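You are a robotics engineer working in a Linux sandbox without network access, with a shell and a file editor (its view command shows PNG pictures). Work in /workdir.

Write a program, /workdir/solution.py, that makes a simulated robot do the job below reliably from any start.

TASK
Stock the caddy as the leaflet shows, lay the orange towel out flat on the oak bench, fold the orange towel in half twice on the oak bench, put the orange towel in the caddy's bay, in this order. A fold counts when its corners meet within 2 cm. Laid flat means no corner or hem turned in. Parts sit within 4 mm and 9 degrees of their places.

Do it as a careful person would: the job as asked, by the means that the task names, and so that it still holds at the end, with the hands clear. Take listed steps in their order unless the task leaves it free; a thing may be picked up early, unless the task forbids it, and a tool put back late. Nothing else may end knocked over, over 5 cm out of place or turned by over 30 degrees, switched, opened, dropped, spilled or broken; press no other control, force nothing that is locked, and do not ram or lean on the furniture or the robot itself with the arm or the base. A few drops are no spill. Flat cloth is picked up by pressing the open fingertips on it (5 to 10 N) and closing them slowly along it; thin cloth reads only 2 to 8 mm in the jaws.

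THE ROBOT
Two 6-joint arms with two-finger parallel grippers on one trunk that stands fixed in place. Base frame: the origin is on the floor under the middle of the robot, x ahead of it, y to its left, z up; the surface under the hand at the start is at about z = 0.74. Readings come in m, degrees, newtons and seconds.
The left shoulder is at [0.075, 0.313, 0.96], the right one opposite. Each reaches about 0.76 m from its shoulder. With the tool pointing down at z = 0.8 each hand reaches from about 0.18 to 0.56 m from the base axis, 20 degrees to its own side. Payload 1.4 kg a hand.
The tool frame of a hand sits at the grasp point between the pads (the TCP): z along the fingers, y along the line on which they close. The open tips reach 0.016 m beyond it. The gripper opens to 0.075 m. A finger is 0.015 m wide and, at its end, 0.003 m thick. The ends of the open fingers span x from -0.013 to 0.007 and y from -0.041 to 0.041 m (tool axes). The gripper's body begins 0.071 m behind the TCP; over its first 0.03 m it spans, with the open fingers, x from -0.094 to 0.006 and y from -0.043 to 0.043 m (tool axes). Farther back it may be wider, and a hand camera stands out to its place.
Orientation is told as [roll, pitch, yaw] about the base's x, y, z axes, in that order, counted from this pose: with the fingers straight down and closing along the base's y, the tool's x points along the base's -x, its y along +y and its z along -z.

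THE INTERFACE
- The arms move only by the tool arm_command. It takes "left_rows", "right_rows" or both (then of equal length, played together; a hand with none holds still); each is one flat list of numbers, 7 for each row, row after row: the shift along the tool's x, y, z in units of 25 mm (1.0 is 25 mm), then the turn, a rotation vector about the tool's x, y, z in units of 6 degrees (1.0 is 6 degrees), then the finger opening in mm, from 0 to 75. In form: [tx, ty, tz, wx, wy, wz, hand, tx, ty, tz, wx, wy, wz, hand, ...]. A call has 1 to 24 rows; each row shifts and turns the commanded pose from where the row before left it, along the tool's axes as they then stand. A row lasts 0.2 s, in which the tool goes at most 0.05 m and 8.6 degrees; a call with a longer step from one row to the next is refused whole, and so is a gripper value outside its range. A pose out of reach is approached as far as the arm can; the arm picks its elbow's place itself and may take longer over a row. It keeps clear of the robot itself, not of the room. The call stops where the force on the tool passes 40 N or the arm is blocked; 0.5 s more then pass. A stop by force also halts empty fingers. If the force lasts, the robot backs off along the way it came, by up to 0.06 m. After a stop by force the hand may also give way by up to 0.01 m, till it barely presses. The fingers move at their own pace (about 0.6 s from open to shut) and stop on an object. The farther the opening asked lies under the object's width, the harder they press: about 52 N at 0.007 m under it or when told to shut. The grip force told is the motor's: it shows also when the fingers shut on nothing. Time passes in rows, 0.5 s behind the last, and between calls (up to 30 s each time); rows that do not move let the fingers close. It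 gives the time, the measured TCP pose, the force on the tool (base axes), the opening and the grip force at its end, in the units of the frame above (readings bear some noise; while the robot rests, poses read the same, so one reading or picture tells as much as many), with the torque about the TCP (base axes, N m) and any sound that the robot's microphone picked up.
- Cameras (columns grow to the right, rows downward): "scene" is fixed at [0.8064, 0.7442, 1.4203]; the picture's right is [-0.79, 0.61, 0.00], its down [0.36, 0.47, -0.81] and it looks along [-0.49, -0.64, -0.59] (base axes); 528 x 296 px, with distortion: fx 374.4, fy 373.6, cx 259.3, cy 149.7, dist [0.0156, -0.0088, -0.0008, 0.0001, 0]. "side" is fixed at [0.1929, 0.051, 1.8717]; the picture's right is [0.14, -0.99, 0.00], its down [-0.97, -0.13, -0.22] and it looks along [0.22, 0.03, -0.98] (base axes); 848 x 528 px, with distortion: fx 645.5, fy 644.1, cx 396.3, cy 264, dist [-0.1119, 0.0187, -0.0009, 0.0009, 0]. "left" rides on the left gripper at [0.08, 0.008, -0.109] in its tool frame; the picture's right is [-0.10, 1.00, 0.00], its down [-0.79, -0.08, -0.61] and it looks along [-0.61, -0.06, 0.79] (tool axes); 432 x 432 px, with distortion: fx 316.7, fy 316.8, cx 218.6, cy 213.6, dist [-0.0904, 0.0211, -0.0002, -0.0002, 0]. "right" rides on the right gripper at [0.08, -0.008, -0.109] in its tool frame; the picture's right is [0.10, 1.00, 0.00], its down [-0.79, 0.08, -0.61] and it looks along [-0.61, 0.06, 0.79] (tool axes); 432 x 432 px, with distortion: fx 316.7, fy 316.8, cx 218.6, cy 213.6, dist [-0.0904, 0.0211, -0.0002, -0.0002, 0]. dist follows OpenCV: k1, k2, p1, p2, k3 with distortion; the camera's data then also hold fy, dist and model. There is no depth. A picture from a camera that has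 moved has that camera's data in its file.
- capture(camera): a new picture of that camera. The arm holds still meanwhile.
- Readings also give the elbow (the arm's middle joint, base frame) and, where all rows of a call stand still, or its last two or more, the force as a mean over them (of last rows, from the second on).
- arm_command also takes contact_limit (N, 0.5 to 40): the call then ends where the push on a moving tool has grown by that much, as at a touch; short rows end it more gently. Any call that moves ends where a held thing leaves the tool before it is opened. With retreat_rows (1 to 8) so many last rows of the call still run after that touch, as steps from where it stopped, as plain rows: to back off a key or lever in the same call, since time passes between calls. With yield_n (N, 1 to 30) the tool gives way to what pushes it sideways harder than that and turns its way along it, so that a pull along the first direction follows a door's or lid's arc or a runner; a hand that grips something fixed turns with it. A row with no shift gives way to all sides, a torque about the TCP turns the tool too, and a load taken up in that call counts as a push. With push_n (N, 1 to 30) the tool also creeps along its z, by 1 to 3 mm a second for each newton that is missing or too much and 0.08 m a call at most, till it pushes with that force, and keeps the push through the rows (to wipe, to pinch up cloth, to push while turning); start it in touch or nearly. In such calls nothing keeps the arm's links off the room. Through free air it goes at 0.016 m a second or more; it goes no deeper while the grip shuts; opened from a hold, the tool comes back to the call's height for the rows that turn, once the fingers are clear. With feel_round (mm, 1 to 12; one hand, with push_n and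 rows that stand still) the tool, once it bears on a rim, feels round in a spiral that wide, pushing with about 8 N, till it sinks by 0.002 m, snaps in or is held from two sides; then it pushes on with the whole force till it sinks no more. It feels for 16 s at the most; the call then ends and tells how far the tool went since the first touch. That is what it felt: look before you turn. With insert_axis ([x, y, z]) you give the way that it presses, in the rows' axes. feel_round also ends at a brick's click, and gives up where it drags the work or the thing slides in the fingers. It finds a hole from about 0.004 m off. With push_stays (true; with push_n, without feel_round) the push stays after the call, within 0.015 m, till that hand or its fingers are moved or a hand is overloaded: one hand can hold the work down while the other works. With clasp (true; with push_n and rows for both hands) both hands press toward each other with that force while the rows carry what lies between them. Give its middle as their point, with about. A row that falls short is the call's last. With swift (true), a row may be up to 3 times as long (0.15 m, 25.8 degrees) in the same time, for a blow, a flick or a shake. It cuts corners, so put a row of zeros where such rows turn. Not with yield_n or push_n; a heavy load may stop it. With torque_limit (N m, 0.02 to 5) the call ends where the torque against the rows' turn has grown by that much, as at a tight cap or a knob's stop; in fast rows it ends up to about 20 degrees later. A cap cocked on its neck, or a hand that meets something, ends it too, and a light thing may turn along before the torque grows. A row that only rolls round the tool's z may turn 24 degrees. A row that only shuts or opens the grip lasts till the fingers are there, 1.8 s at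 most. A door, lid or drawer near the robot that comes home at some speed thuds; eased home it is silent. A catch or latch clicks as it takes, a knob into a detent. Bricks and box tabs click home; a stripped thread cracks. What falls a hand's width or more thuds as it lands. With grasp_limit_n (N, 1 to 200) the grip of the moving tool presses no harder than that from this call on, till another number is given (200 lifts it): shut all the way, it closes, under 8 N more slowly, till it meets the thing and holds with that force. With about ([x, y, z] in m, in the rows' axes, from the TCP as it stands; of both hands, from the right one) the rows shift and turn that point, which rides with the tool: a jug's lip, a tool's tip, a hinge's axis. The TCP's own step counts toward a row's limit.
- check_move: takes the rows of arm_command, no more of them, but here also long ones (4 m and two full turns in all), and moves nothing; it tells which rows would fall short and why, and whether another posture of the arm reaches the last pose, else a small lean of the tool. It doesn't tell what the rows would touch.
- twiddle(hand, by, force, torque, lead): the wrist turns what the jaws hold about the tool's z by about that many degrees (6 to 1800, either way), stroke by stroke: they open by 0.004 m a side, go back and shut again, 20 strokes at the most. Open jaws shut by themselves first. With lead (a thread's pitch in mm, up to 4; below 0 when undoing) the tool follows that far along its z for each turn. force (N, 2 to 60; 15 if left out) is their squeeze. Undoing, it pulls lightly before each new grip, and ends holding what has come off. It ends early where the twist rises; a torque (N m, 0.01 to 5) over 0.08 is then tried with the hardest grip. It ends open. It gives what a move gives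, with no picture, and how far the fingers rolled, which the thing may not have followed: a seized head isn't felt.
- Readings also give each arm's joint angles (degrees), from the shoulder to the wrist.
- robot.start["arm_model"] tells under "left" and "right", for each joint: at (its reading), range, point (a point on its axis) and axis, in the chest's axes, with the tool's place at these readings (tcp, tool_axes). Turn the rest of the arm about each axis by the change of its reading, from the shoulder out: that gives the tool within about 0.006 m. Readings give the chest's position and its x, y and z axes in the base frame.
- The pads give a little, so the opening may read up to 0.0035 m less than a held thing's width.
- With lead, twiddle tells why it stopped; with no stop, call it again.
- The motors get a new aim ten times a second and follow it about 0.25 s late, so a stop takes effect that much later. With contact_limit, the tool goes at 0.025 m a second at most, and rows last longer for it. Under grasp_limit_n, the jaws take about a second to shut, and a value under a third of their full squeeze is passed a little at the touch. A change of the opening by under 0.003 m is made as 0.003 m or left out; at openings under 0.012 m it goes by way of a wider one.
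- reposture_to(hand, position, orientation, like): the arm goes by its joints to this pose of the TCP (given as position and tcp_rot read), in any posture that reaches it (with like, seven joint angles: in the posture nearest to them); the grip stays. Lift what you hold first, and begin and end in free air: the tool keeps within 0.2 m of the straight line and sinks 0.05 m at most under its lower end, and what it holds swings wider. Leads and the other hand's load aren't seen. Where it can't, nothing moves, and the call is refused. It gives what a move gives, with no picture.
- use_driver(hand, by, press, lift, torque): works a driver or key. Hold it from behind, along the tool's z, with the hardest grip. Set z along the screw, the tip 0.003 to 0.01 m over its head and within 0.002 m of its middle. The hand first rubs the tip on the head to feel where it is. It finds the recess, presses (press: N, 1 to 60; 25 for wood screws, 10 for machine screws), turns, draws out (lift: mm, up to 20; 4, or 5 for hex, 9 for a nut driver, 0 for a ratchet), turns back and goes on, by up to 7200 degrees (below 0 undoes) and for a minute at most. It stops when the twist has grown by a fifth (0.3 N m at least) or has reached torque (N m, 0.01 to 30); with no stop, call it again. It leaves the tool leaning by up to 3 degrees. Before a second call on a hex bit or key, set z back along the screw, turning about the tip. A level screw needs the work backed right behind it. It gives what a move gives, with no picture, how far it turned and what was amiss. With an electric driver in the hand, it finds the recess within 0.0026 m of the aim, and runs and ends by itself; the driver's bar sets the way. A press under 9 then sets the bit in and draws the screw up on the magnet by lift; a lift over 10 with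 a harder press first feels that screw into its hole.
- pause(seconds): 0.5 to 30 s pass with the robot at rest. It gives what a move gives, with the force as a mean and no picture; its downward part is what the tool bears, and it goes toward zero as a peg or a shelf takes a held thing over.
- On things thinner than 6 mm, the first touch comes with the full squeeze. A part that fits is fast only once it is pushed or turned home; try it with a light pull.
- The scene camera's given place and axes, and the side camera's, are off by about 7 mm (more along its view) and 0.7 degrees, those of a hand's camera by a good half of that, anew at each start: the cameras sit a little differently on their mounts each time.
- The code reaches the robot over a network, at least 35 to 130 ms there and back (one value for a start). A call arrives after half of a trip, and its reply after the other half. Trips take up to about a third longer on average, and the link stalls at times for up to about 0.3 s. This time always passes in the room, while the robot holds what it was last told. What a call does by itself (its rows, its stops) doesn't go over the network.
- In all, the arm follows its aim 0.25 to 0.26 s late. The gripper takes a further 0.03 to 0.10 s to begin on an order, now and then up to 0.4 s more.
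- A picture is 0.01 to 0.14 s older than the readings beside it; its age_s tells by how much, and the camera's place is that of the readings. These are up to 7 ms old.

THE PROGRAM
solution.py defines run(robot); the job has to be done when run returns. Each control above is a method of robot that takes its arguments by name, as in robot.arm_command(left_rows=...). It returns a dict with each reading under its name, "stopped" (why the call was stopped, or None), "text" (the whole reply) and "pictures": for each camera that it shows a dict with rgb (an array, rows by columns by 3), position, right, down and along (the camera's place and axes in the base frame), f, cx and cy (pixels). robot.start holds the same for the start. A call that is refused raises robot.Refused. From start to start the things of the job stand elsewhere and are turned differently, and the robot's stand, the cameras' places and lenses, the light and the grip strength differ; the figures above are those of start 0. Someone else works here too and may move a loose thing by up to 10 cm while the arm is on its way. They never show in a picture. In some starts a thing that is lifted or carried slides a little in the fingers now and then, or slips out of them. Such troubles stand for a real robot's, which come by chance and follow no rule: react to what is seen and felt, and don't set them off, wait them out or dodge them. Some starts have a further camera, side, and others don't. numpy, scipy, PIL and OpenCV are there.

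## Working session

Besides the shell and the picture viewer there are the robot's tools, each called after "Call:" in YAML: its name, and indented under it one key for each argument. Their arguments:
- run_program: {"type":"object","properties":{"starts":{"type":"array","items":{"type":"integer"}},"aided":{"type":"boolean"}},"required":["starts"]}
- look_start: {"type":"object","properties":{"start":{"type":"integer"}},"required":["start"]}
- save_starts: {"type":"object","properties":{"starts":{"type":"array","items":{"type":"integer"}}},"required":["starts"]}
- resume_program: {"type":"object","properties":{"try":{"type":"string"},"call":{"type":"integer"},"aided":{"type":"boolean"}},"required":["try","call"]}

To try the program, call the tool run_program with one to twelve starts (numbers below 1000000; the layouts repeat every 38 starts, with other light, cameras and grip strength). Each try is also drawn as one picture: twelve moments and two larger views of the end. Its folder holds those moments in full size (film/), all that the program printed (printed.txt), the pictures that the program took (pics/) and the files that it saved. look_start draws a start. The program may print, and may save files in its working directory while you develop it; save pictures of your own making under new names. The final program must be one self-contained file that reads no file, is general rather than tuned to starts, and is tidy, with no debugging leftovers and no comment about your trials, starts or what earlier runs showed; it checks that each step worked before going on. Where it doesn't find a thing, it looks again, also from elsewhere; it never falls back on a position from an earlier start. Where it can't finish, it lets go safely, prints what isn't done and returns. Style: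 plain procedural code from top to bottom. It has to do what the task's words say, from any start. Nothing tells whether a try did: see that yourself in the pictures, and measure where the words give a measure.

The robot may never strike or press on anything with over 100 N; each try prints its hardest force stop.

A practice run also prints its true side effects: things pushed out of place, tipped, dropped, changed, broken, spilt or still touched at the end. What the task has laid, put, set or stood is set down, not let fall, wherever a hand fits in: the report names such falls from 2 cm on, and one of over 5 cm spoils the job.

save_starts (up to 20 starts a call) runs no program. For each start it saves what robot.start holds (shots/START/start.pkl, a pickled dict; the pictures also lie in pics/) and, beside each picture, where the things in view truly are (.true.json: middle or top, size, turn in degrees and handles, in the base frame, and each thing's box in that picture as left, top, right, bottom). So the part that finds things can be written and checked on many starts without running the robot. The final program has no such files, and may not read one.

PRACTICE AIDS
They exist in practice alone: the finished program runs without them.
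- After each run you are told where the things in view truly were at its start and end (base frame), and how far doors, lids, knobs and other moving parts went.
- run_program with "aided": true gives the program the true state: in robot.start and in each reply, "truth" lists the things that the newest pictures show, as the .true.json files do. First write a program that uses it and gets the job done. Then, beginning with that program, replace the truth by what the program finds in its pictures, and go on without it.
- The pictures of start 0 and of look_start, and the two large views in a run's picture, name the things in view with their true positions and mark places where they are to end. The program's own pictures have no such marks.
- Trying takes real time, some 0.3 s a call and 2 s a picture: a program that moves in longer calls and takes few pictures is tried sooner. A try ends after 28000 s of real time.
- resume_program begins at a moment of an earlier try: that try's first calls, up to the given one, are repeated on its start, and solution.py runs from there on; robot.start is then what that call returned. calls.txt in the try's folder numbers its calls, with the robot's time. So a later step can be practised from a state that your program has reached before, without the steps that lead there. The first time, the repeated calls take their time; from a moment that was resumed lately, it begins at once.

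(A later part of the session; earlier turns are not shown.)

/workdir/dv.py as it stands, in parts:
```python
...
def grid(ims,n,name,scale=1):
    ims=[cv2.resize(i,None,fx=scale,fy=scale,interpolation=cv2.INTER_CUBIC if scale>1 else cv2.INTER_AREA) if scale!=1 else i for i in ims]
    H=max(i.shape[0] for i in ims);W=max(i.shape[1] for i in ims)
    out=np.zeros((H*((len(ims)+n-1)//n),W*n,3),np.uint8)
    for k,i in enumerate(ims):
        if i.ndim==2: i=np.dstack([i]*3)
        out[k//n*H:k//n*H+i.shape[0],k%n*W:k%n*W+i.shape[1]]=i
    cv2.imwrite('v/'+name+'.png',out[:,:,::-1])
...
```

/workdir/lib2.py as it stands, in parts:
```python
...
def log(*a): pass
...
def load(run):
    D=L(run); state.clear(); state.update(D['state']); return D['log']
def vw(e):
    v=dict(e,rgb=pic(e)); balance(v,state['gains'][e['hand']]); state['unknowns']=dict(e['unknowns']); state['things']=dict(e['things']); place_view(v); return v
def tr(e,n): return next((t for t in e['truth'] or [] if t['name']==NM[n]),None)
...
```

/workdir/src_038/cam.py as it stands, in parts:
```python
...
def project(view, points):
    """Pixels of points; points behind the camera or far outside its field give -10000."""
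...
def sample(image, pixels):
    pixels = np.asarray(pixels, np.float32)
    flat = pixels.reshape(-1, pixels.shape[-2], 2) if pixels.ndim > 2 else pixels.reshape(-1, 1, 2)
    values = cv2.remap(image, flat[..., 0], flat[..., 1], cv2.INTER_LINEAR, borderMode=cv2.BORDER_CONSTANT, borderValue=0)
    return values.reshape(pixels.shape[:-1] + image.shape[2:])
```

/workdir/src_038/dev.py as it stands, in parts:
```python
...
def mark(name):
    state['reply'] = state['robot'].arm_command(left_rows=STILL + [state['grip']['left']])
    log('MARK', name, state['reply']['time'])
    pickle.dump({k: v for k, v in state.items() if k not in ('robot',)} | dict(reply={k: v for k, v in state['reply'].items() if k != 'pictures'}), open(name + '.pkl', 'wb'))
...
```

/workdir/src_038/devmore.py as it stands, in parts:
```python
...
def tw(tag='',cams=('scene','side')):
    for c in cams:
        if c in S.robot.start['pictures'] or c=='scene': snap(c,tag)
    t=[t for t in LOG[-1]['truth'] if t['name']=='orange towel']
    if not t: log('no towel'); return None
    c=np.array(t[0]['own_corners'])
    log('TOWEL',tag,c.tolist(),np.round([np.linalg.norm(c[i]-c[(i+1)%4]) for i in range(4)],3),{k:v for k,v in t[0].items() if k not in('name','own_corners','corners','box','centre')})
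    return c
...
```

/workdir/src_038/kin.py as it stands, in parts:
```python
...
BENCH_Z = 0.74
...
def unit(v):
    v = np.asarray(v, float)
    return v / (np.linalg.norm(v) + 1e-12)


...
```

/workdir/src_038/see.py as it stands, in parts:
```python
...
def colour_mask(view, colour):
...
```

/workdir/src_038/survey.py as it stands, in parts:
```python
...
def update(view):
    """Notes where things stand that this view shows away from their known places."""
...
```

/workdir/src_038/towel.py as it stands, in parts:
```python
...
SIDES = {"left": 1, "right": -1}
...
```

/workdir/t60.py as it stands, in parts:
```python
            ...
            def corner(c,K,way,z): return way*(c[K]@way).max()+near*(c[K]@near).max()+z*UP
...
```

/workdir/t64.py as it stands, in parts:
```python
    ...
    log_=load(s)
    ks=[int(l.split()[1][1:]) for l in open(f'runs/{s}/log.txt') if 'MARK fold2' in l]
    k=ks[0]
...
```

View /workdir/v/a.png

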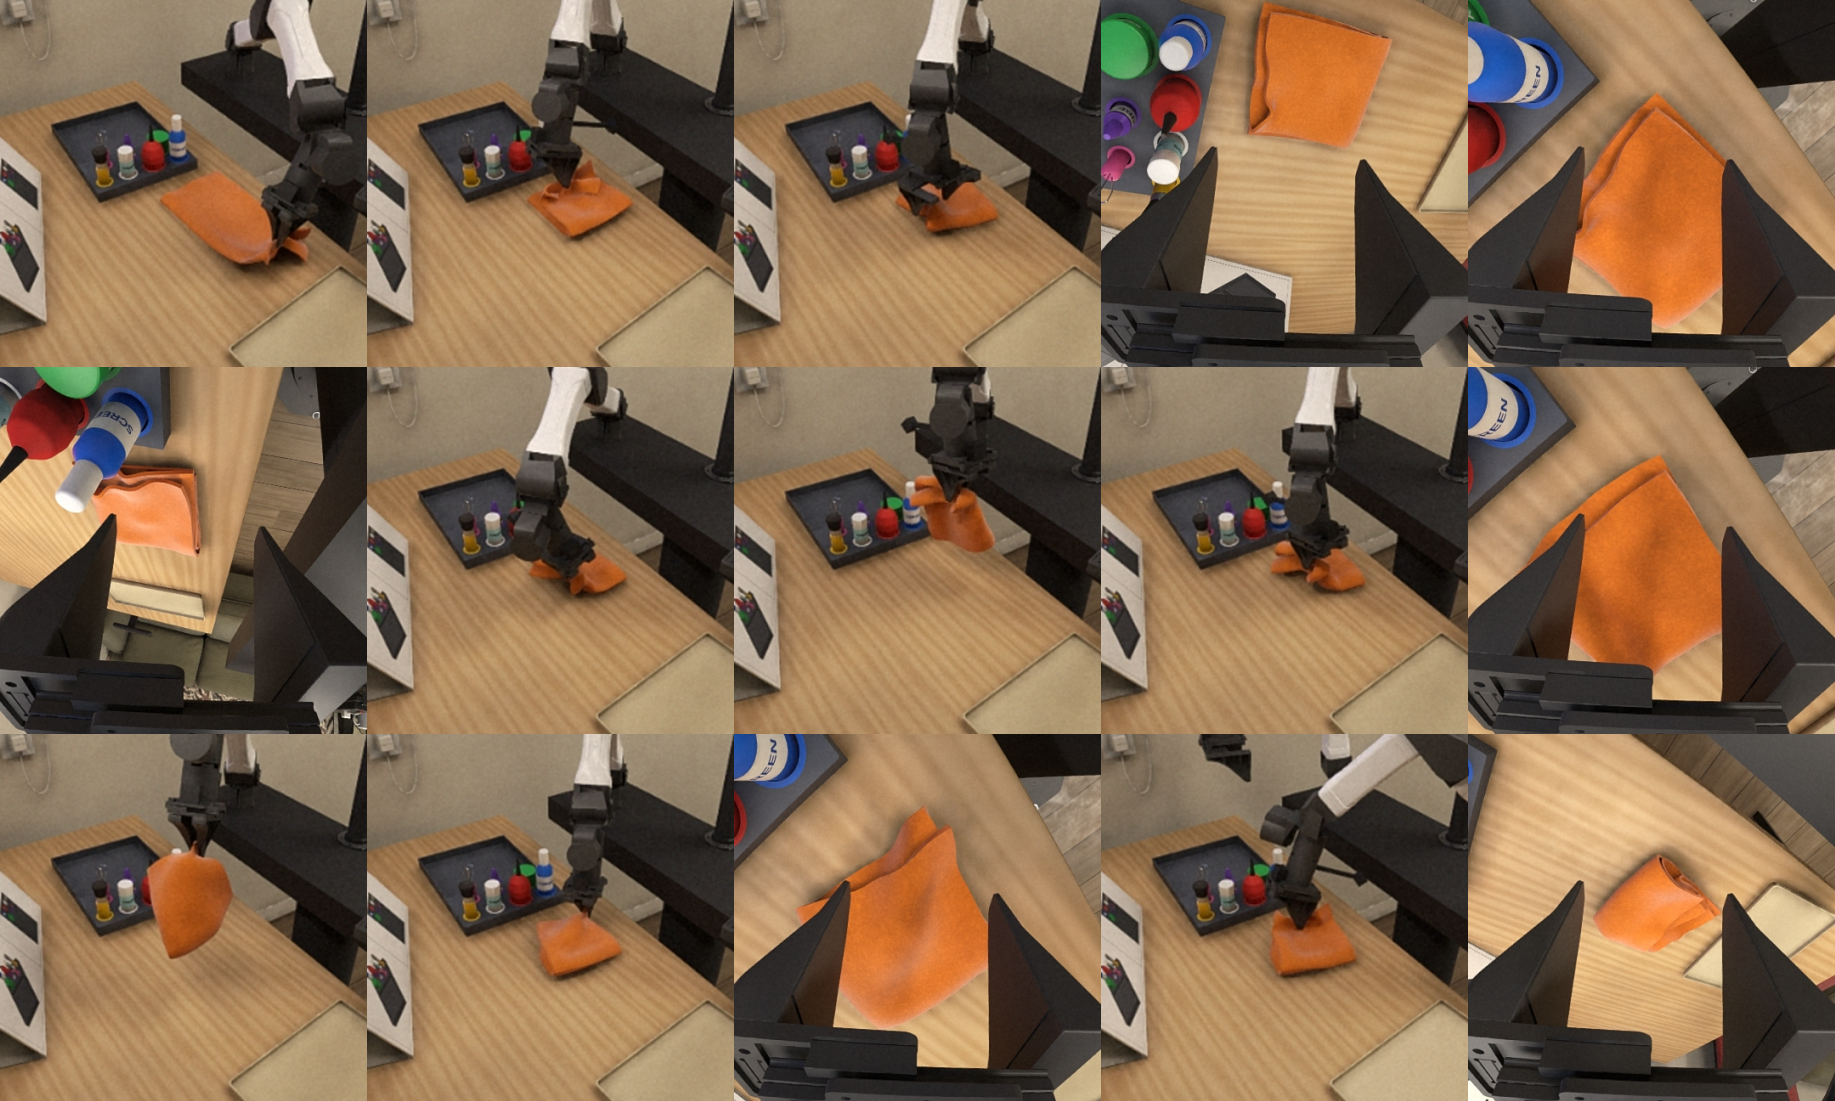

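```bash
cd /workdir && cat > t67.py <<'EOF'
# crops round the loose corner in the CLOSE views; args: strip(0/1) mark(0/1) runs...
from lib2 import *
import sys,re
ims=[]; strip=sys.argv[1]; markit=int(sys.argv[2]); N=260
for s in sys.argv[3:]:
    log_=load(s)
    for l in open(f'runs/{s}/log.txt'):
        w=l.split()
        if len(w)>4 and w[2]=='CLOSE' and w[4]==strip:
            e=log_[int(w[1][1:])-1]; v=vw(e); T=tr(e,'towel')
            if not T: continue
            C=np.array(T['own_corners'])
            if strip=='1': C=C[np.argsort(C[:,1]*SIDES[w[3]])[2:]]
            c=project(v,C.mean(0)); d=np.linalg.norm(v['t']-C.mean(0)); half=0.045/d*316; z=N/(2*half)
            M=np.array([[z,0,N/2-z*c[0]],[0,z,N/2-z*c[1]]])
            im=cv2.warpAffine(v['rgb'],M,(N,N),flags=cv2.INTER_CUBIC)
            if markit:
              for p,col in zip(project(v,C[np.argsort(C[:,2])]),((0,0,255),(0,255,255),(0,255,0),(255,255,255))):
                cv2.circle(im,tuple((M@[*p,1]).round().astype(int).tolist()),2,col,-1)
            el=np.degrees(np.arcsin((v['t']-C.mean(0))[2]/d))
            cv2.putText(im,'%s %s %s %s el%d d%d'%(s[-3:],w[3][0],w[5],w[6],el,d*1000),(2,12),0,0.42,(255,255,255),1)
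            ims.append(im)
grid(ims[:42],7,'a')
EOF
python t67.py 0 1 038_start176 038_start152 038_start174 038_start172
```

```text
(no output)
```

View /workdir/v/a.png

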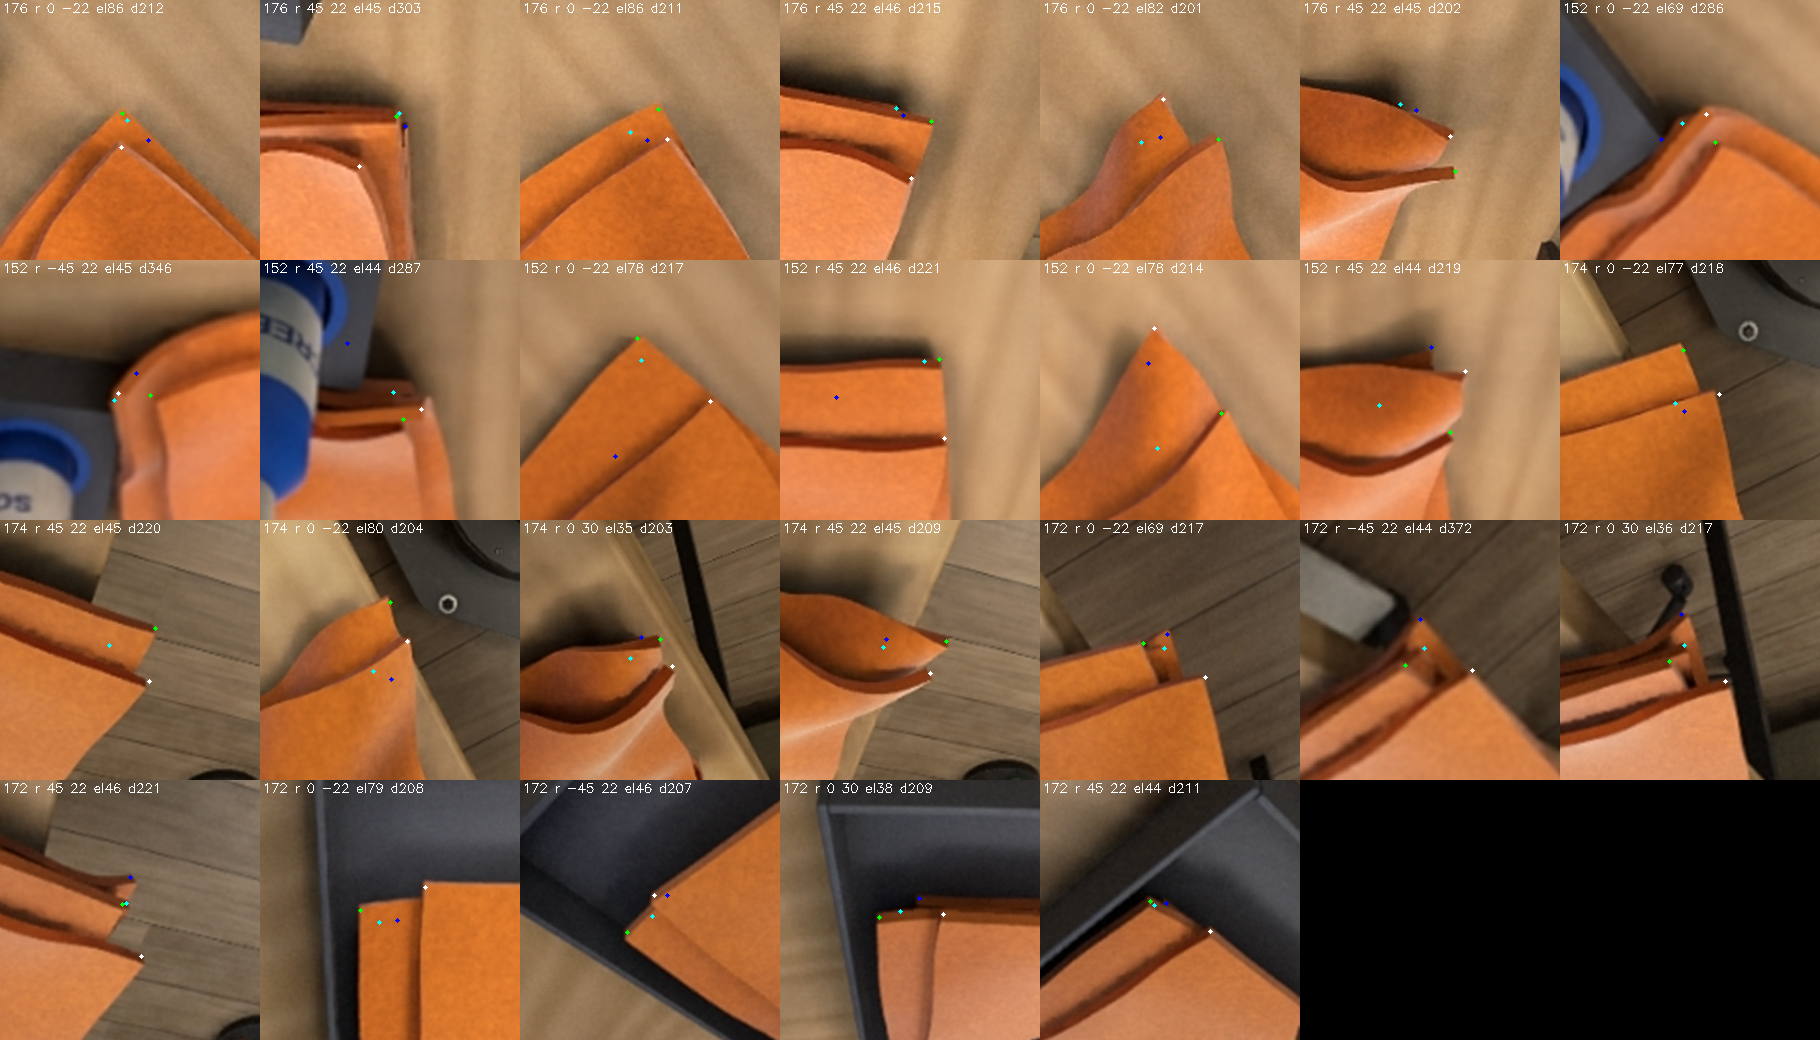

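```bash
cd /workdir && cat > t68.py <<'EOF'
import sys,re,glob,json,numpy as np
np.set_printoptions(suppress=True,linewidth=200)
def nums(s): return np.array([float(x) for x in re.findall(r'-?\d+\.?\d*(?:e-?\d+)?',s)])
def C(l): return np.array(json.loads(re.search(r'\[\[.*?\]\]',l).group(0)))
for run in sys.argv[1:]:
  rows=[]
  for f in sorted(glob.glob('runs/%s_start*/log.txt'%run), key=lambda s:int(re.search(r'start(\d+)',s).group(1))):
    s=int(re.search(r'start(\d+)',f).group(1)); on=False
    for l in open(f):
        w=l.split()
        if len(w)<3 or not w[0].isdigit(): continue
        if w[2]=='fold2':
            c0=last; o=np.argsort(c0[:,1]); R,Lf=o[:2],o[2:]
            L1,L2=R[np.argsort(c0[R,2])]; L4,L3=Lf[np.argsort(c0[Lf,2])]; order=[L1,L2,L3,L4]
            way=(c0[R].mean(0)-c0[Lf].mean(0))*[1,1,0]; way/=np.linalg.norm(way); on=True; lat=np.array([-way[1],way[0],0]); st={}; M=np.array([way,lat]).T; wd=0
        elif w[2]=='closed' and on: wd=nums(' '.join(w[4:]))[9]*1000; hand=w[3][0]
        elif w[2]=='TOWEL':
            last=C(l)
            if on:
                st[w[3]]=(last[order]-c0[[L1,L2]].mean(0))@M
                if w[3]=='seen':
                    on=False
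                    if 'low' in st:
                        lo=lambda k: st[k][:2].mean(0); e=st['seen']; D=np.linalg.norm(e[:,None]-e,axis=2).max()
                        r=np.concatenate([(c0[L2]-c0[L1])@M,(c0[L3]-c0[L4])@M,lo('over'),lo('low')-lo('over'),lo('seen')-lo('low'),e[1]-e[0],e[2]-e[3],e[2:].mean(0)-e[:2].mean(0),[D]])
                        rows.append(r); q=r.round().astype(int).tolist()
                        print('%s %3d %s w%4.1f R%-9s L%-10s | over%-10s low%-9s rel%-9s | 2-1%-9s 3-4%-10s place%-10s D%d z%s'%(run,s,hand,wd,*[str(q[i:i+2]) for i in range(0,16,2)],q[16],(last[order,2]-740).tolist()))
EOF
python t68.py 033 034 035 038
```

```text
035 129 l w 8.0 R[-9, 17]  L[9, 2]     | over[-34, -9]  low[0, 0]    rel[-1, -3]  | 2-1[-3, 15]  3-4[26, 2]    place[3, 2]     D26 z[5, 9, 4, 39]
035 130 l w 8.7 R[-3, 2]   L[10, 2]    | over[-36, -14] low[0, 0]    rel[16, 1]   | 2-1[-1, 2]   3-4[20, 2]    place[2, 9]     D20 z[3, 9, 24, 25]
035 132 l w 9.9 R[2, 16]   L[11, 10]   | over[-26, -10] low[0, 0]    rel[2, 0]    | 2-1[2, 16]   3-4[14, 12]   place[6, 0]     D20 z[-1, 9, 15, 19]
035 133 l w 6.6 R[6, 2]    L[12, 1]    | over[-37, -12] low[0, 0]    rel[3, -8]   | 2-1[7, 3]    3-4[23, 5]    place[11, 9]    D29 z[3, 7, 7, 32]
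035 137 l w 8.7 R[1, 5]    L[9, 10]    | over[-31, -13] low[0, 0]    rel[-6, -7]  | 2-1[0, 3]    3-4[19, 5]    place[3, 9]     D20 z[5, 10, 8, 33]
035 138 l w12.4 R[-6, -1]  L[8, 0]     | over[-27, -9]  low[0, 0]    rel[7, 5]    | 2-1[-3, -2]  3-4[25, 9]    place[4, -1]    D26 z[3, 8, 17, 22]
035 144 l w 8.7 R[-5, 1]   L[7, 18]    | over[-17, -7]  low[0, 0]    rel[0, 0]    | 2-1[-5, 2]   3-4[28, 11]   place[-5, 19]   D30 z[4, 10, 18, 19]
035 151 l w 6.3 R[9, 9]    L[15, 6]    | over[-28, -9]  low[0, 0]    rel[7, 6]    | 2-1[5, 8]    3-4[25, 21]   place[-9, 0]    D33 z[3, 9, 16, 19]
038 152 r w 6.5 R[8, -15]  L[20, -8]   | over[-4, 2]    low[0, 0]    rel[0, -3]   | 2-1[3, -18]  3-4[9, -8]    place[-6, -14]  D26 z[3, 33, 39, 34]
038 172 l w 9.0 R[4, 4]    L[2, 14]    | over[-6, -2]   low[1, 0]    rel[2, -6]   | 2-1[0, 1]    3-4[16, 15]   place[-1, -3]   D22 z[-8, 5, 15, 17]
038 174 l w 7.6 R[0, 1]    L[9, 4]     | over[-8, -3]   low[0, 0]    rel[2, 0]    | 2-1[5, 2]    3-4[16, 6]    place[11, -11]  D22 z[3, 8, 11, 18]
038 176 r w 4.9 R[11, 1]   L[20, -5]   | over[-27, 3]   low[0, 0]    rel[0, 0]    | 2-1[10, 0]   3-4[6, -9]    place[5, 4]     D13 z[3, 8, 13, 31]
```

```bash
cd /workdir && sed -i "s/if 'low' in st:/st.setdefault('over',st['seen']); st.setdefault('low',st.get('down',st['over']))\n                    if np.abs(st['seen'][2]-st['seen'][0]).max()<100:/" t68.py && python t68.py 030 031 032 033 034; ls runs | sed 's/_start.*//' | uniq -c | tail -14
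```

```text
034  78 l w10.3 R[9, 18]   L[10, 4]    | over[-12, -5]  low[0, 0]    rel[-1, -3]  | 2-1[8, 15]   3-4[21, 8]    place[27, 11]   D48 z[3, 8, 3, 27]
034  79 l w10.2 R[1, 13]   L[14, 3]    | over[-11, 0]   low[2, 0]    rel[0, 0]    | 2-1[1, 14]   3-4[18, 6]    place[8, -5]    D19 z[3, 9, 14, 26]
034  82 l w 9.5 R[-2, 5]   L[11, 7]    | over[-9, -1]   low[0, -1]   rel[-1, 1]   | 2-1[-3, 5]   3-4[14, 10]   place[10, 9]    D23 z[3, 9, 16, 23]
034  83 l w 7.3 R[1, 5]    L[8, 1]     | over[-13, -4]  low[2, 0]    rel[1, -1]   | 2-1[2, 5]    3-4[15, 1]    place[19, 8]    D29 z[3, 8, 14, 25]
034  83 l w 8.8 R[-2, 18]  L[5, 3]     | over[-11, -2]  low[8, 0]    rel[-1, 1]   | 2-1[0, 19]   3-4[15, -1]   place[-1, 1]    D19 z[5, 9, 24, 35]
034  84 r w 7.1 R[4, 14]   L[18, -8]   | over[-11, 0]   low[0, 1]    rel[2, -3]   | 2-1[9, 8]    3-4[9, -3]    place[6, 5]     D16 z[3, 9, 14, 24]
034  85 l w 6.4 R[1, 3]    L[1, -27]   | over[-7, 1]    low[3, 1]    rel[6, -4]   | 2-1[0, 3]    3-4[136, -125] place[-88, 45]  D190 z[-2, 5, -1, 22]
034  89 l w 8.5 R[3, 3]    L[9, 3]     | over[-10, -3]  low[3, 0]    rel[2, 0]    | 2-1[4, 2]    3-4[13, 8]    place[5, 3]     D15 z[3, 8, 12, 22]
034  90 l w 6.8 R[-4, 12]  L[16, -7]   | over[-7, -3]   low[0, 0]    rel[0, -3]   | 2-1[-2, 11]  3-4[5, -5]    place[0, 2]     D11 z[3, 9, 15, 33]
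034  96 l w 9.6 R[2, 4]    L[13, -3]   | over[-11, -3]  low[4, 0]    rel[1, 0]    | 2-1[2, 3]    3-4[16, 3]    place[5, 3]     D16 z[3, 9, 16, 22]
034  98 l w 8.0 R[-10, 1]  L[5, -1]    | over[-14, -7]  low[1, 0]    rel[1, 0]    | 2-1[-5, 1]   3-4[26, 0]    place[1, 6]     D26 z[3, 9, 17, 31]
      1 025
      1 026
      1 027
      1 028
      1 029
      1 030
      1 031
      1 032
      4 033
     12 034
     12 035
      1 036
      1 037
     12 038
```

```bash
cd /workdir && cat > t69.py <<'EOF'
# stows of 034/035: offsets before and after, in the packet's frame
import sys,re,glob,json,numpy as np
def nums(s): return np.array([float(x) for x in re.findall(r'-?\d+\.?\d*(?:e-?\d+)?',s)])
def C(l): return np.array(json.loads(re.search(r'\[\[.*?\]\]',l).group(0)))
for run in sys.argv[1:]:
 for f in sorted(glob.glob('runs/%s_start*/log.txt'%run), key=lambda s:int(re.search(r'start(\d+)',s).group(1))):
    s=int(re.search(r'start(\d+)',f).group(1)); order=None; on=False; busy=False
    for l in open(f):
        w=l.split()
        if len(w)<3 or not w[0].isdigit(): continue
        if w[2]=='fold2':
            c0=last; o=np.argsort(c0[:,1]); R,Lf=o[:2],o[2:]
            L1,L2=R[np.argsort(c0[R,2])]; L4,L3=Lf[np.argsort(c0[Lf,2])]; order=[L1,L2,L3,L4]; on=True
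        elif w[2]=='stow' and on:
            v=nums(' '.join(w[3:])); 
            if run=='034': v=np.concatenate([[0],v])
            way2=np.array([v[8],v[9],0]); yaw=np.radians(v[5]-90); way=np.array([np.cos(yaw),np.sin(yaw),0]); busy=True; b=last; info='near%d t%d'%(v[0]*1000,v[6]); up=None; pin=None; fail=''
        elif w[2]=='closed' and busy: v=nums(' '.join(w[4:])); info+=' w%.1f dz%.1f sc%d'%(v[9]*1000,v[2],v[10] if len(v)>10 else 0)
        elif w[2]=='PINCH' and busy: fail='x'; way2=way
        elif w[2]=='TOWEL':
            last=C(l)
            if busy and w[3]=='3up': up=np.linalg.norm(last[order]-last[order[1]],axis=1).round().astype(int).tolist()
            if busy and w[3] in('seen','end'):
                busy=False
                def F(c,way):
                    lat=np.array([-way[1],way[0],0]); c=c[order]-c[order[1]]; D=np.linalg.norm(c[:,None,:2]-c[:,:2],axis=2).max()
                    return 'a%-17s l%-18s D%-3d'%(str((c@way).round().astype(int).tolist()).replace(' ',''),str((c@lat).round().astype(int).tolist()).replace(' ',''),D)
                print(run,s,info,fail,F(b,way),'->',F(last,way2),'up',up)
EOF
python t69.py 034 035
```

```text
034 78 near0 t5 w7.7 dz2.9 sc0 x a[-8,0,33,12]      l[-15,0,9,0]        D47  -> a[-9,0,28,9]       l[-16,0,14,4]       D47  up None
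034 78 near0 t12 w9.2 dz2.8 sc0 x a[-9,0,28,9]       l[-16,0,14,4]       D47  -> a[-8,0,27,8]       l[-20,0,16,6]       D50  up None
034 78 near0 t17 w13.2 dz2.4 sc0  a[-8,0,27,8]       l[-20,0,16,6]       D50  -> a[599,0,106,-100]  l[281,0,-234,12]    D74  up [141, 0, 28, 54]
034 79 near0 t0 w7.8 dz2.6 sc0 x a[-1,0,16,-2]      l[-14,0,-9,-15]     D18  -> a[-2,0,14,-4]      l[-11,0,-12,-17]    D18  up None
034 79 near0 t-4 w8.8 dz1.9 sc0 x a[-2,0,14,-4]      l[-11,0,-12,-17]    D18  -> a[-1,0,12,-4]      l[-13,0,-11,-17]    D17  up None
034 79 near0 t-1 w16.7 dz-0.6 sc0  a[-1,0,12,-4]      l[-13,0,-11,-17]    D17  -> a[936,0,-41,200]   l[-1081,0,208,404]  D141 up [201, 0, 12, 85]
034 83 near0 t1 x a[-2,0,25,10]      l[-5,0,6,5]         D29  -> a[-2,0,25,10]      l[-5,0,6,5]         D29  up None
034 83 near0 t1 x a[-2,0,25,10]      l[-5,0,6,5]         D29  -> a[-2,0,25,10]      l[-5,0,6,5]         D29  up None
034 83 near0 t1 x a[-2,0,25,10]      l[-5,0,6,5]         D29  -> a[-2,0,25,10]      l[-5,0,6,5]         D29  up None
034 83 near0 t1 x a[-2,0,25,10]      l[-5,0,6,5]         D29  -> a[-2,0,25,10]      l[-5,0,6,5]         D29  up None
034 84 near0 t-1 w14.3 dz1.7 sc0 x a[-9,0,6,-3]       l[-7,0,-1,3]        D16  -> a[-11,0,1,-10]     l[-10,0,-5,-8]      D14  up None
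034 84 near0 t0 w15.5 dz2.2 sc0  a[-11,0,1,-10]     l[-10,0,-5,-8]      D14  -> a[-72,0,-122,-112] l[150,0,130,170]    D20  up [18, 0, 22, 107]
034 89 near0 t5 w8.7 dz4.9 sc0 x a[-4,0,9,-4]       l[-2,0,6,-2]        D15  -> a[-2,0,7,-5]       l[-9,0,0,-7]        D13  up None
034 89 near0 t14 w9.4 dz2.8 sc0 x a[-2,0,7,-5]       l[-9,0,0,-7]        D13  -> a[-1,0,8,-6]       l[-14,0,1,-7]       D17  up None
034 89 near0 t25 w8.8 dz2.1 sc0  a[-1,0,8,-6]       l[-14,0,1,-7]       D17  -> a[309,0,-20,-95]   l[-296,0,-129,103]  D48  up [28, 0, 65, 81]
034 90 near0 t0 w8.8 dz3.6 sc0 x a[2,0,4,-1]        l[-11,0,-6,-1]      D11  -> a[-3,0,-3,-4]      l[-9,0,-11,-15]     D15  up None
034 90 near0 t5 w10.4 dz1.7 sc0 x a[-3,0,-3,-4]      l[-9,0,-11,-15]     D15  -> a[-4,0,-2,-3]      l[-12,0,-13,-17]    D17  up None
034 90 near0 t8 w11.2 dz3.4 sc0  a[-4,0,-2,-3]      l[-12,0,-13,-17]    D17  -> a[-180,0,-279,-366] l[-56,0,-118,-181]  D34  up [37, 0, 29, 67]
034 96 near0 t-4 w8.8 dz3.2 sc2 x a[-2,0,12,-4]      l[-3,0,2,0]         D16  -> a[-8,0,4,-13]      l[-10,0,1,-3]       D17  up None
034 96 near0 t2 w13.2 dz2.8 sc2 x a[-8,0,4,-13]      l[-10,0,1,-3]       D17  -> a[-6,0,7,-11]      l[-9,0,-4,-7]       D18  up None
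034 96 near0 t3 w14.0 dz3.7 sc2  a[-6,0,7,-11]      l[-9,0,-4,-7]       D18  -> a[-103,0,-69,-34]  l[108,0,-42,160]    D20  up [14, 0, 11, 92]
034 98 near0 t-6 w9.0 dz5.4 sc1 x a[5,0,17,-9]       l[-2,0,3,6]         D26  -> a[2,0,17,-6]       l[-2,0,3,1]         D23  up None
034 98 near0 t-5 w9.1 dz3.7 sc1 x a[2,0,17,-6]       l[-2,0,3,1]         D23  -> a[-1,0,18,-1]      l[-1,0,5,-3]        D20  up None
034 98 near0 t-5 w9.4 dz2.4 sc1  a[-1,0,18,-1]      l[-1,0,5,-3]        D20  -> a[-729,0,85,-23]   l[379,0,-371,-408]  D94  up [66, 0, 13, 90]
035 129 near40 t12 w17.8 dz-2.8 sc32  a[4,0,18,-8]       l[-14,0,-3,-7]      D25  -> a[6,0,16,-7]       l[-18,0,-2,-19]     D27  up [28, 0, 15, 42]
035 129 near78 t24 w14.3 dz-2.9 sc32  a[4,0,18,-11]      l[-18,0,-3,-19]     D32  -> a[0,0,18,-11]      l[-20,0,-9,-21]     D31  up [36, 0, 20, 42]
035 129 near40 t12 w18.2 dz0.1 sc32  a[1,0,18,-10]      l[-20,0,-9,-22]     D31  -> a[6,0,16,-9]       l[-12,0,-6,-23]     D30  up [23, 0, 16, 42]
035 130 near78 t6 w13.2 dz-1.6 sc32  a[1,0,13,-7]       l[-2,0,8,8]         D20  -> a[-1,0,7,-11]      l[-1,0,4,-2]        D18  up [32, 0, 65, 74]
035 130 near40 t6 w14.1 dz-2.7 sc32  a[-1,0,7,-11]      l[-1,0,4,-2]        D18  -> a[-3,0,6,-11]      l[-4,0,0,-6]        D18  up [20, 0, 13, 57]
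035 130 near78 t0 w14.7 dz-2.7 sc32  a[-3,0,6,-11]      l[-4,0,0,-6]        D18  -> a[-5,0,-1,-23]     l[-1,0,-4,-7]       D24  up [27, 0, 9, 71]
035 132 near78 t12 w9.4 dz2.2 sc32  a[-2,0,11,-3]      l[-16,0,-1,-14]     D20  -> a[-8,0,8,-2]       l[-9,0,-8,-22]      D21  up [26, 0, 18, 49]
035 132 near40 t0 w12.2 dz-1.1 sc32  a[-11,0,6,-9]      l[-7,0,-9,-19]      D21  -> a[-14,0,12,0]      l[-10,0,0,-16]      D27  up [10, 0, 18, 42]
035 132 near78 t18 w12.9 dz3.1 sc32  a[-17,0,11,-7]     l[-3,0,-5,-14]      D27  -> a[-10,0,0,-17]     l[-3,0,-2,-15]      D23  up [14, 0, 16, 48]
035 133 near40 t6 w10.9 dz0.3 sc32  a[-7,0,19,-4]      l[-3,0,10,5]        D29  -> a[-20,0,11,-10]    l[-11,0,9,-5]       D36  up [22, 0, 15, 39]
035 133 near78 t12 w15.0 dz-2.3 sc32  a[-22,0,12,-11]    l[-7,0,7,-3]        D36  -> a[-37,0,14,-12]    l[-20,0,10,-9]      D58  up [31, 0, 8, 91]
035 133 near40 t6 w16.8 dz-1.4 sc32  a[-39,0,15,-13]    l[-16,0,8,-8]       D58  -> a[-35,0,14,-10]    l[29,0,7,-11]       D53  up [180, 0, 7, 45]
035 137 near40 t6 w14.3 dz-2.0 sc32  a[0,0,12,-6]       l[-3,0,11,4]        D19  -> a[4,0,9,-5]        l[-1,0,9,-2]        D18  up [17, 0, 8, 37]
035 137 near78 t12 w12.2 dz0.2 sc32  a[4,0,12,-5]       l[-2,0,6,-1]        D18  -> a[-21,0,7,-8]      l[-13,0,8,-3]       D34  up [8, 0, 13, 62]
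035 137 near40 t18 w12.2 dz-0.3 sc32  a[-21,0,7,-8]      l[-13,0,8,-3]       D34  -> a[-40,0,9,1]       l[-30,0,7,6]        D60  up [16, 0, 19, 55]
035 138 near40 t18 w12.2 dz1.1 sc32  a[2,0,17,-7]       l[2,0,4,-4]         D26  -> a[-55,0,20,-4]     l[59,0,3,-4]        D92  up [57, 0, 24, 81]
035 138 near78 t12 w13.3 dz0.5 sc32  a[-60,0,19,-4]     l[53,0,5,-4]        D92  -> a[-53,0,15,-11]    l[51,0,8,-3]        D80  up [53, 0, 12, 46]
035 151 near40 t12 w15.8 dz-0.0 sc32  a[-5,0,1,-24]      l[-9,0,6,-16]       D32  -> a[-1,0,1,-16]      l[-7,0,4,-16]       D26  up [14, 0, 11, 37]
035 151 near78 t12 w11.7 dz0.2 sc32  a[-1,0,2,-17]      l[-7,0,4,-15]       D26  -> a[-60,0,-1,-23]    l[57,0,1,-17]       D82  up [62, 0, 14, 85]
035 151 near40 t12 w12.4 dz2.9 sc32  a[-65,0,-1,-22]    l[51,0,1,-19]       D82  -> a[-15,0,0,-23]     l[-16,0,3,-15]      D29  up [58, 0, 9, 49]
```

```bash
cd /workdir && python t67.py 1 1 038_start176 038_start152 038_start153 038_start154 038_start155 038_start160 038_start161 038_start165 038_start168 038_start172 038_start174
```

```text
(no output)
```

View /workdir/v/a.png

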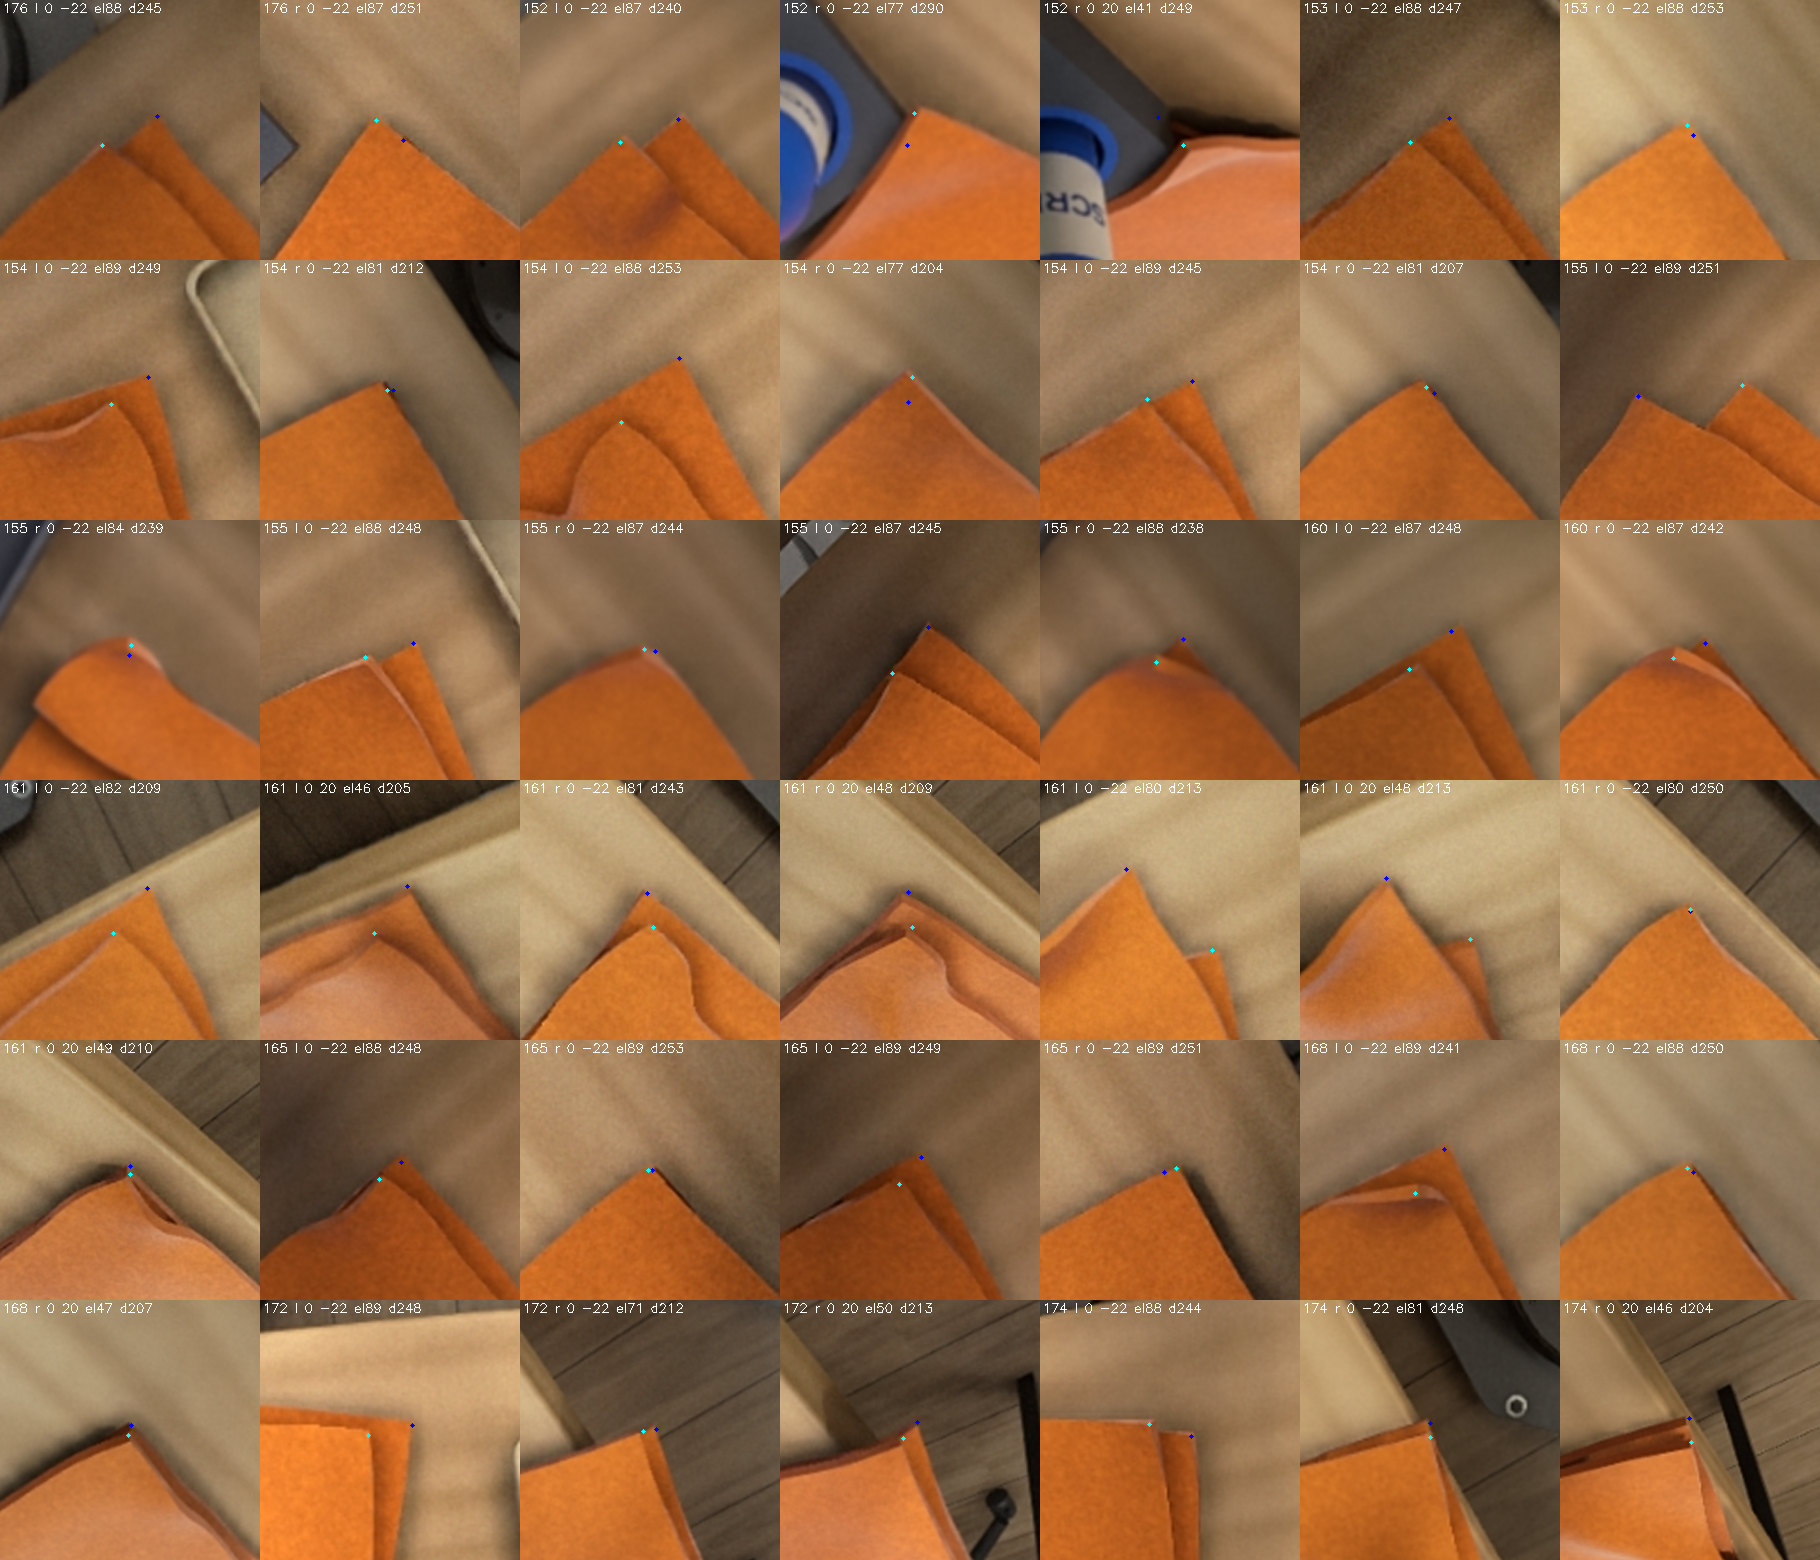

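```bash
cd /workdir && cat > corner.py <<'EOF'
def loose_corners(view, corner, ways, z):
    """Where the view shows the top layer's corner, and the outermost corners of the layers, near this corner of the towel; the ways lead outward from it."""
    span, reach = np.arange(-0.075, 0.03, 0.0005), np.arange(6, 50, 3)
    points = np.array([*corner[:2], z]) + span[:, None, None] * ways[0] + span[None, :, None] * ways[1]
    pixels = project(view, points)
    orange = sample(colour_mask(view, "orange"), pixels) * (sample(view["clear"], pixels) > 0.99)
    shade = cv2.GaussianBlur(sample(np.log(view["colour"][..., :2].sum(-1) + 20), pixels), (0, 0), SIG)
    inside = ndimage.binary_opening(orange > 0.5, iterations=2)
    rim = ndimage.binary_dilation(inside, iterations=1) & ~ndimage.binary_erosion(inside, iterations=3, border_value=1)
    lines = []
    for turned in (lambda a: a, np.transpose):
        drop = turned(shade)
        drop = ndimage.maximum_filter1d(np.roll(drop, 2, 0) - np.roll(drop, -2, 0), 3, axis=0)
        drop = np.where(turned(rim), CAPV, np.clip(drop, -CAPV, CAPV) * turned(inside))
        lines.append(turned(np.max([np.mean([np.roll(drop, (round(slope * k), k), (0, 1)) for k in reach], axis=0) for slope in np.arange(-0.42, 0.43, 0.06)], axis=0)))
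    score = np.minimum(*lines) * inside
    score[:60], score[:, :60] = 0, 0
    cells = np.argwhere((score > THR) & (score == ndimage.maximum_filter(score, 7)))
    if not len(cells):
        return None
    top = points[tuple(cells[np.argmin(cells.sum(1))])]
    own = points[60:, 60:][inside[60:, 60:]]
    DBG.update(shade=shade, score=score, inside=inside, points=points)
    return top, np.array([own[np.argmax(own @ (ways[0] * math.cos(a) + ways[1] * math.sin(a)))] for a in np.radians([25, 45, 65])])
SIG=1.2; CAPV=0.1; THR=0.05; DBG={}
EOF
cat > t70.py <<'EOF'
from lib2 import *
import sys,re,json,glob,pickle
exec(open('corner.py').read())
if not os.path.exists('/tmp/cl.pkl'):
    S=[]
    for f in sorted(glob.glob('runs/038_start*/log.txt')):
        s=f.split('/')[1]; log_=load(s)
        for l in open(f):
            w=l.split()
            if len(w)>4 and w[2]=='CLOSE' and w[6]=='-22':
                e=log_[int(w[1][1:])-1]; v=vw(e); T=tr(e,'towel'); C=np.array(T['own_corners']); box=np.pad(np.array(json.loads(l[l.index('[['):])),((0,0),(0,1)))
                if w[4]=='1': C=C[np.argsort(C[:,1]*SIDES[w[3]])[2:]]
                S.append((s[-3:]+w[3][0]+w[4],{k:x for k,x in v.items() if k not in('png','truth','things')},C,box,w[3],int(w[4])))
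    pickle.dump(S,open('/tmp/cl.pkl','wb'))
S=pickle.load(open('/tmp/cl.pkl','rb'))
for a in sys.argv[1:]: exec(a)
ims=[]
for name,v,C,box,hand,strip in S:
    k=np.argmin(box@[1,-SIDES[hand],0]); ways=[unit(box[k]-box[k-1]),unit(box[k]-box[(k+1)%4])]
    z=BENCH_Z+(0.011 if strip else 0.023)
    r=loose_corners(v,box[k],ways,z)
    if r is None: print(name,'none'); continue
    top,outer=r; P=np.vstack([top,outer])[:,:2]; est=np.linalg.norm(P[:,None]-P,axis=2).max(); D=np.linalg.norm(C[:,None,:2]-C[:,:2],axis=2).max()
    sh=DBG['shade']; im=np.clip((sh-np.median(sh[DBG['inside']]))*300+150,0,255).astype(np.uint8); im=np.dstack([im]*3)
    im[~DBG['inside']]//=3
    def px(p): return (int((p-DBG['points'][0,0])@np.linalg.pinv(np.array(ways))[:,1]/0.0005),int((p-DBG['points'][0,0])@np.linalg.pinv(np.array(ways))[:,0]/0.0005))
    for c in C:
        p=v['t']+(c-v['t'])*(z-v['t'][2])/(c[2]-v['t'][2]); cv2.circle(im,px(p),2,(0,255,0),-1)
    cv2.circle(im,px(top),5,(255,0,0),1)
    for o in outer: cv2.circle(im,px(o),4,(255,255,0),1)
    cv2.putText(im,'%s est%d true%d'%(name,est*1000,D*1000),(2,12),0,0.45,(255,0,255),1); ims.append(im)
grid(ims,8,'a')
EOF
python t70.py
```

```text
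(no output)
```

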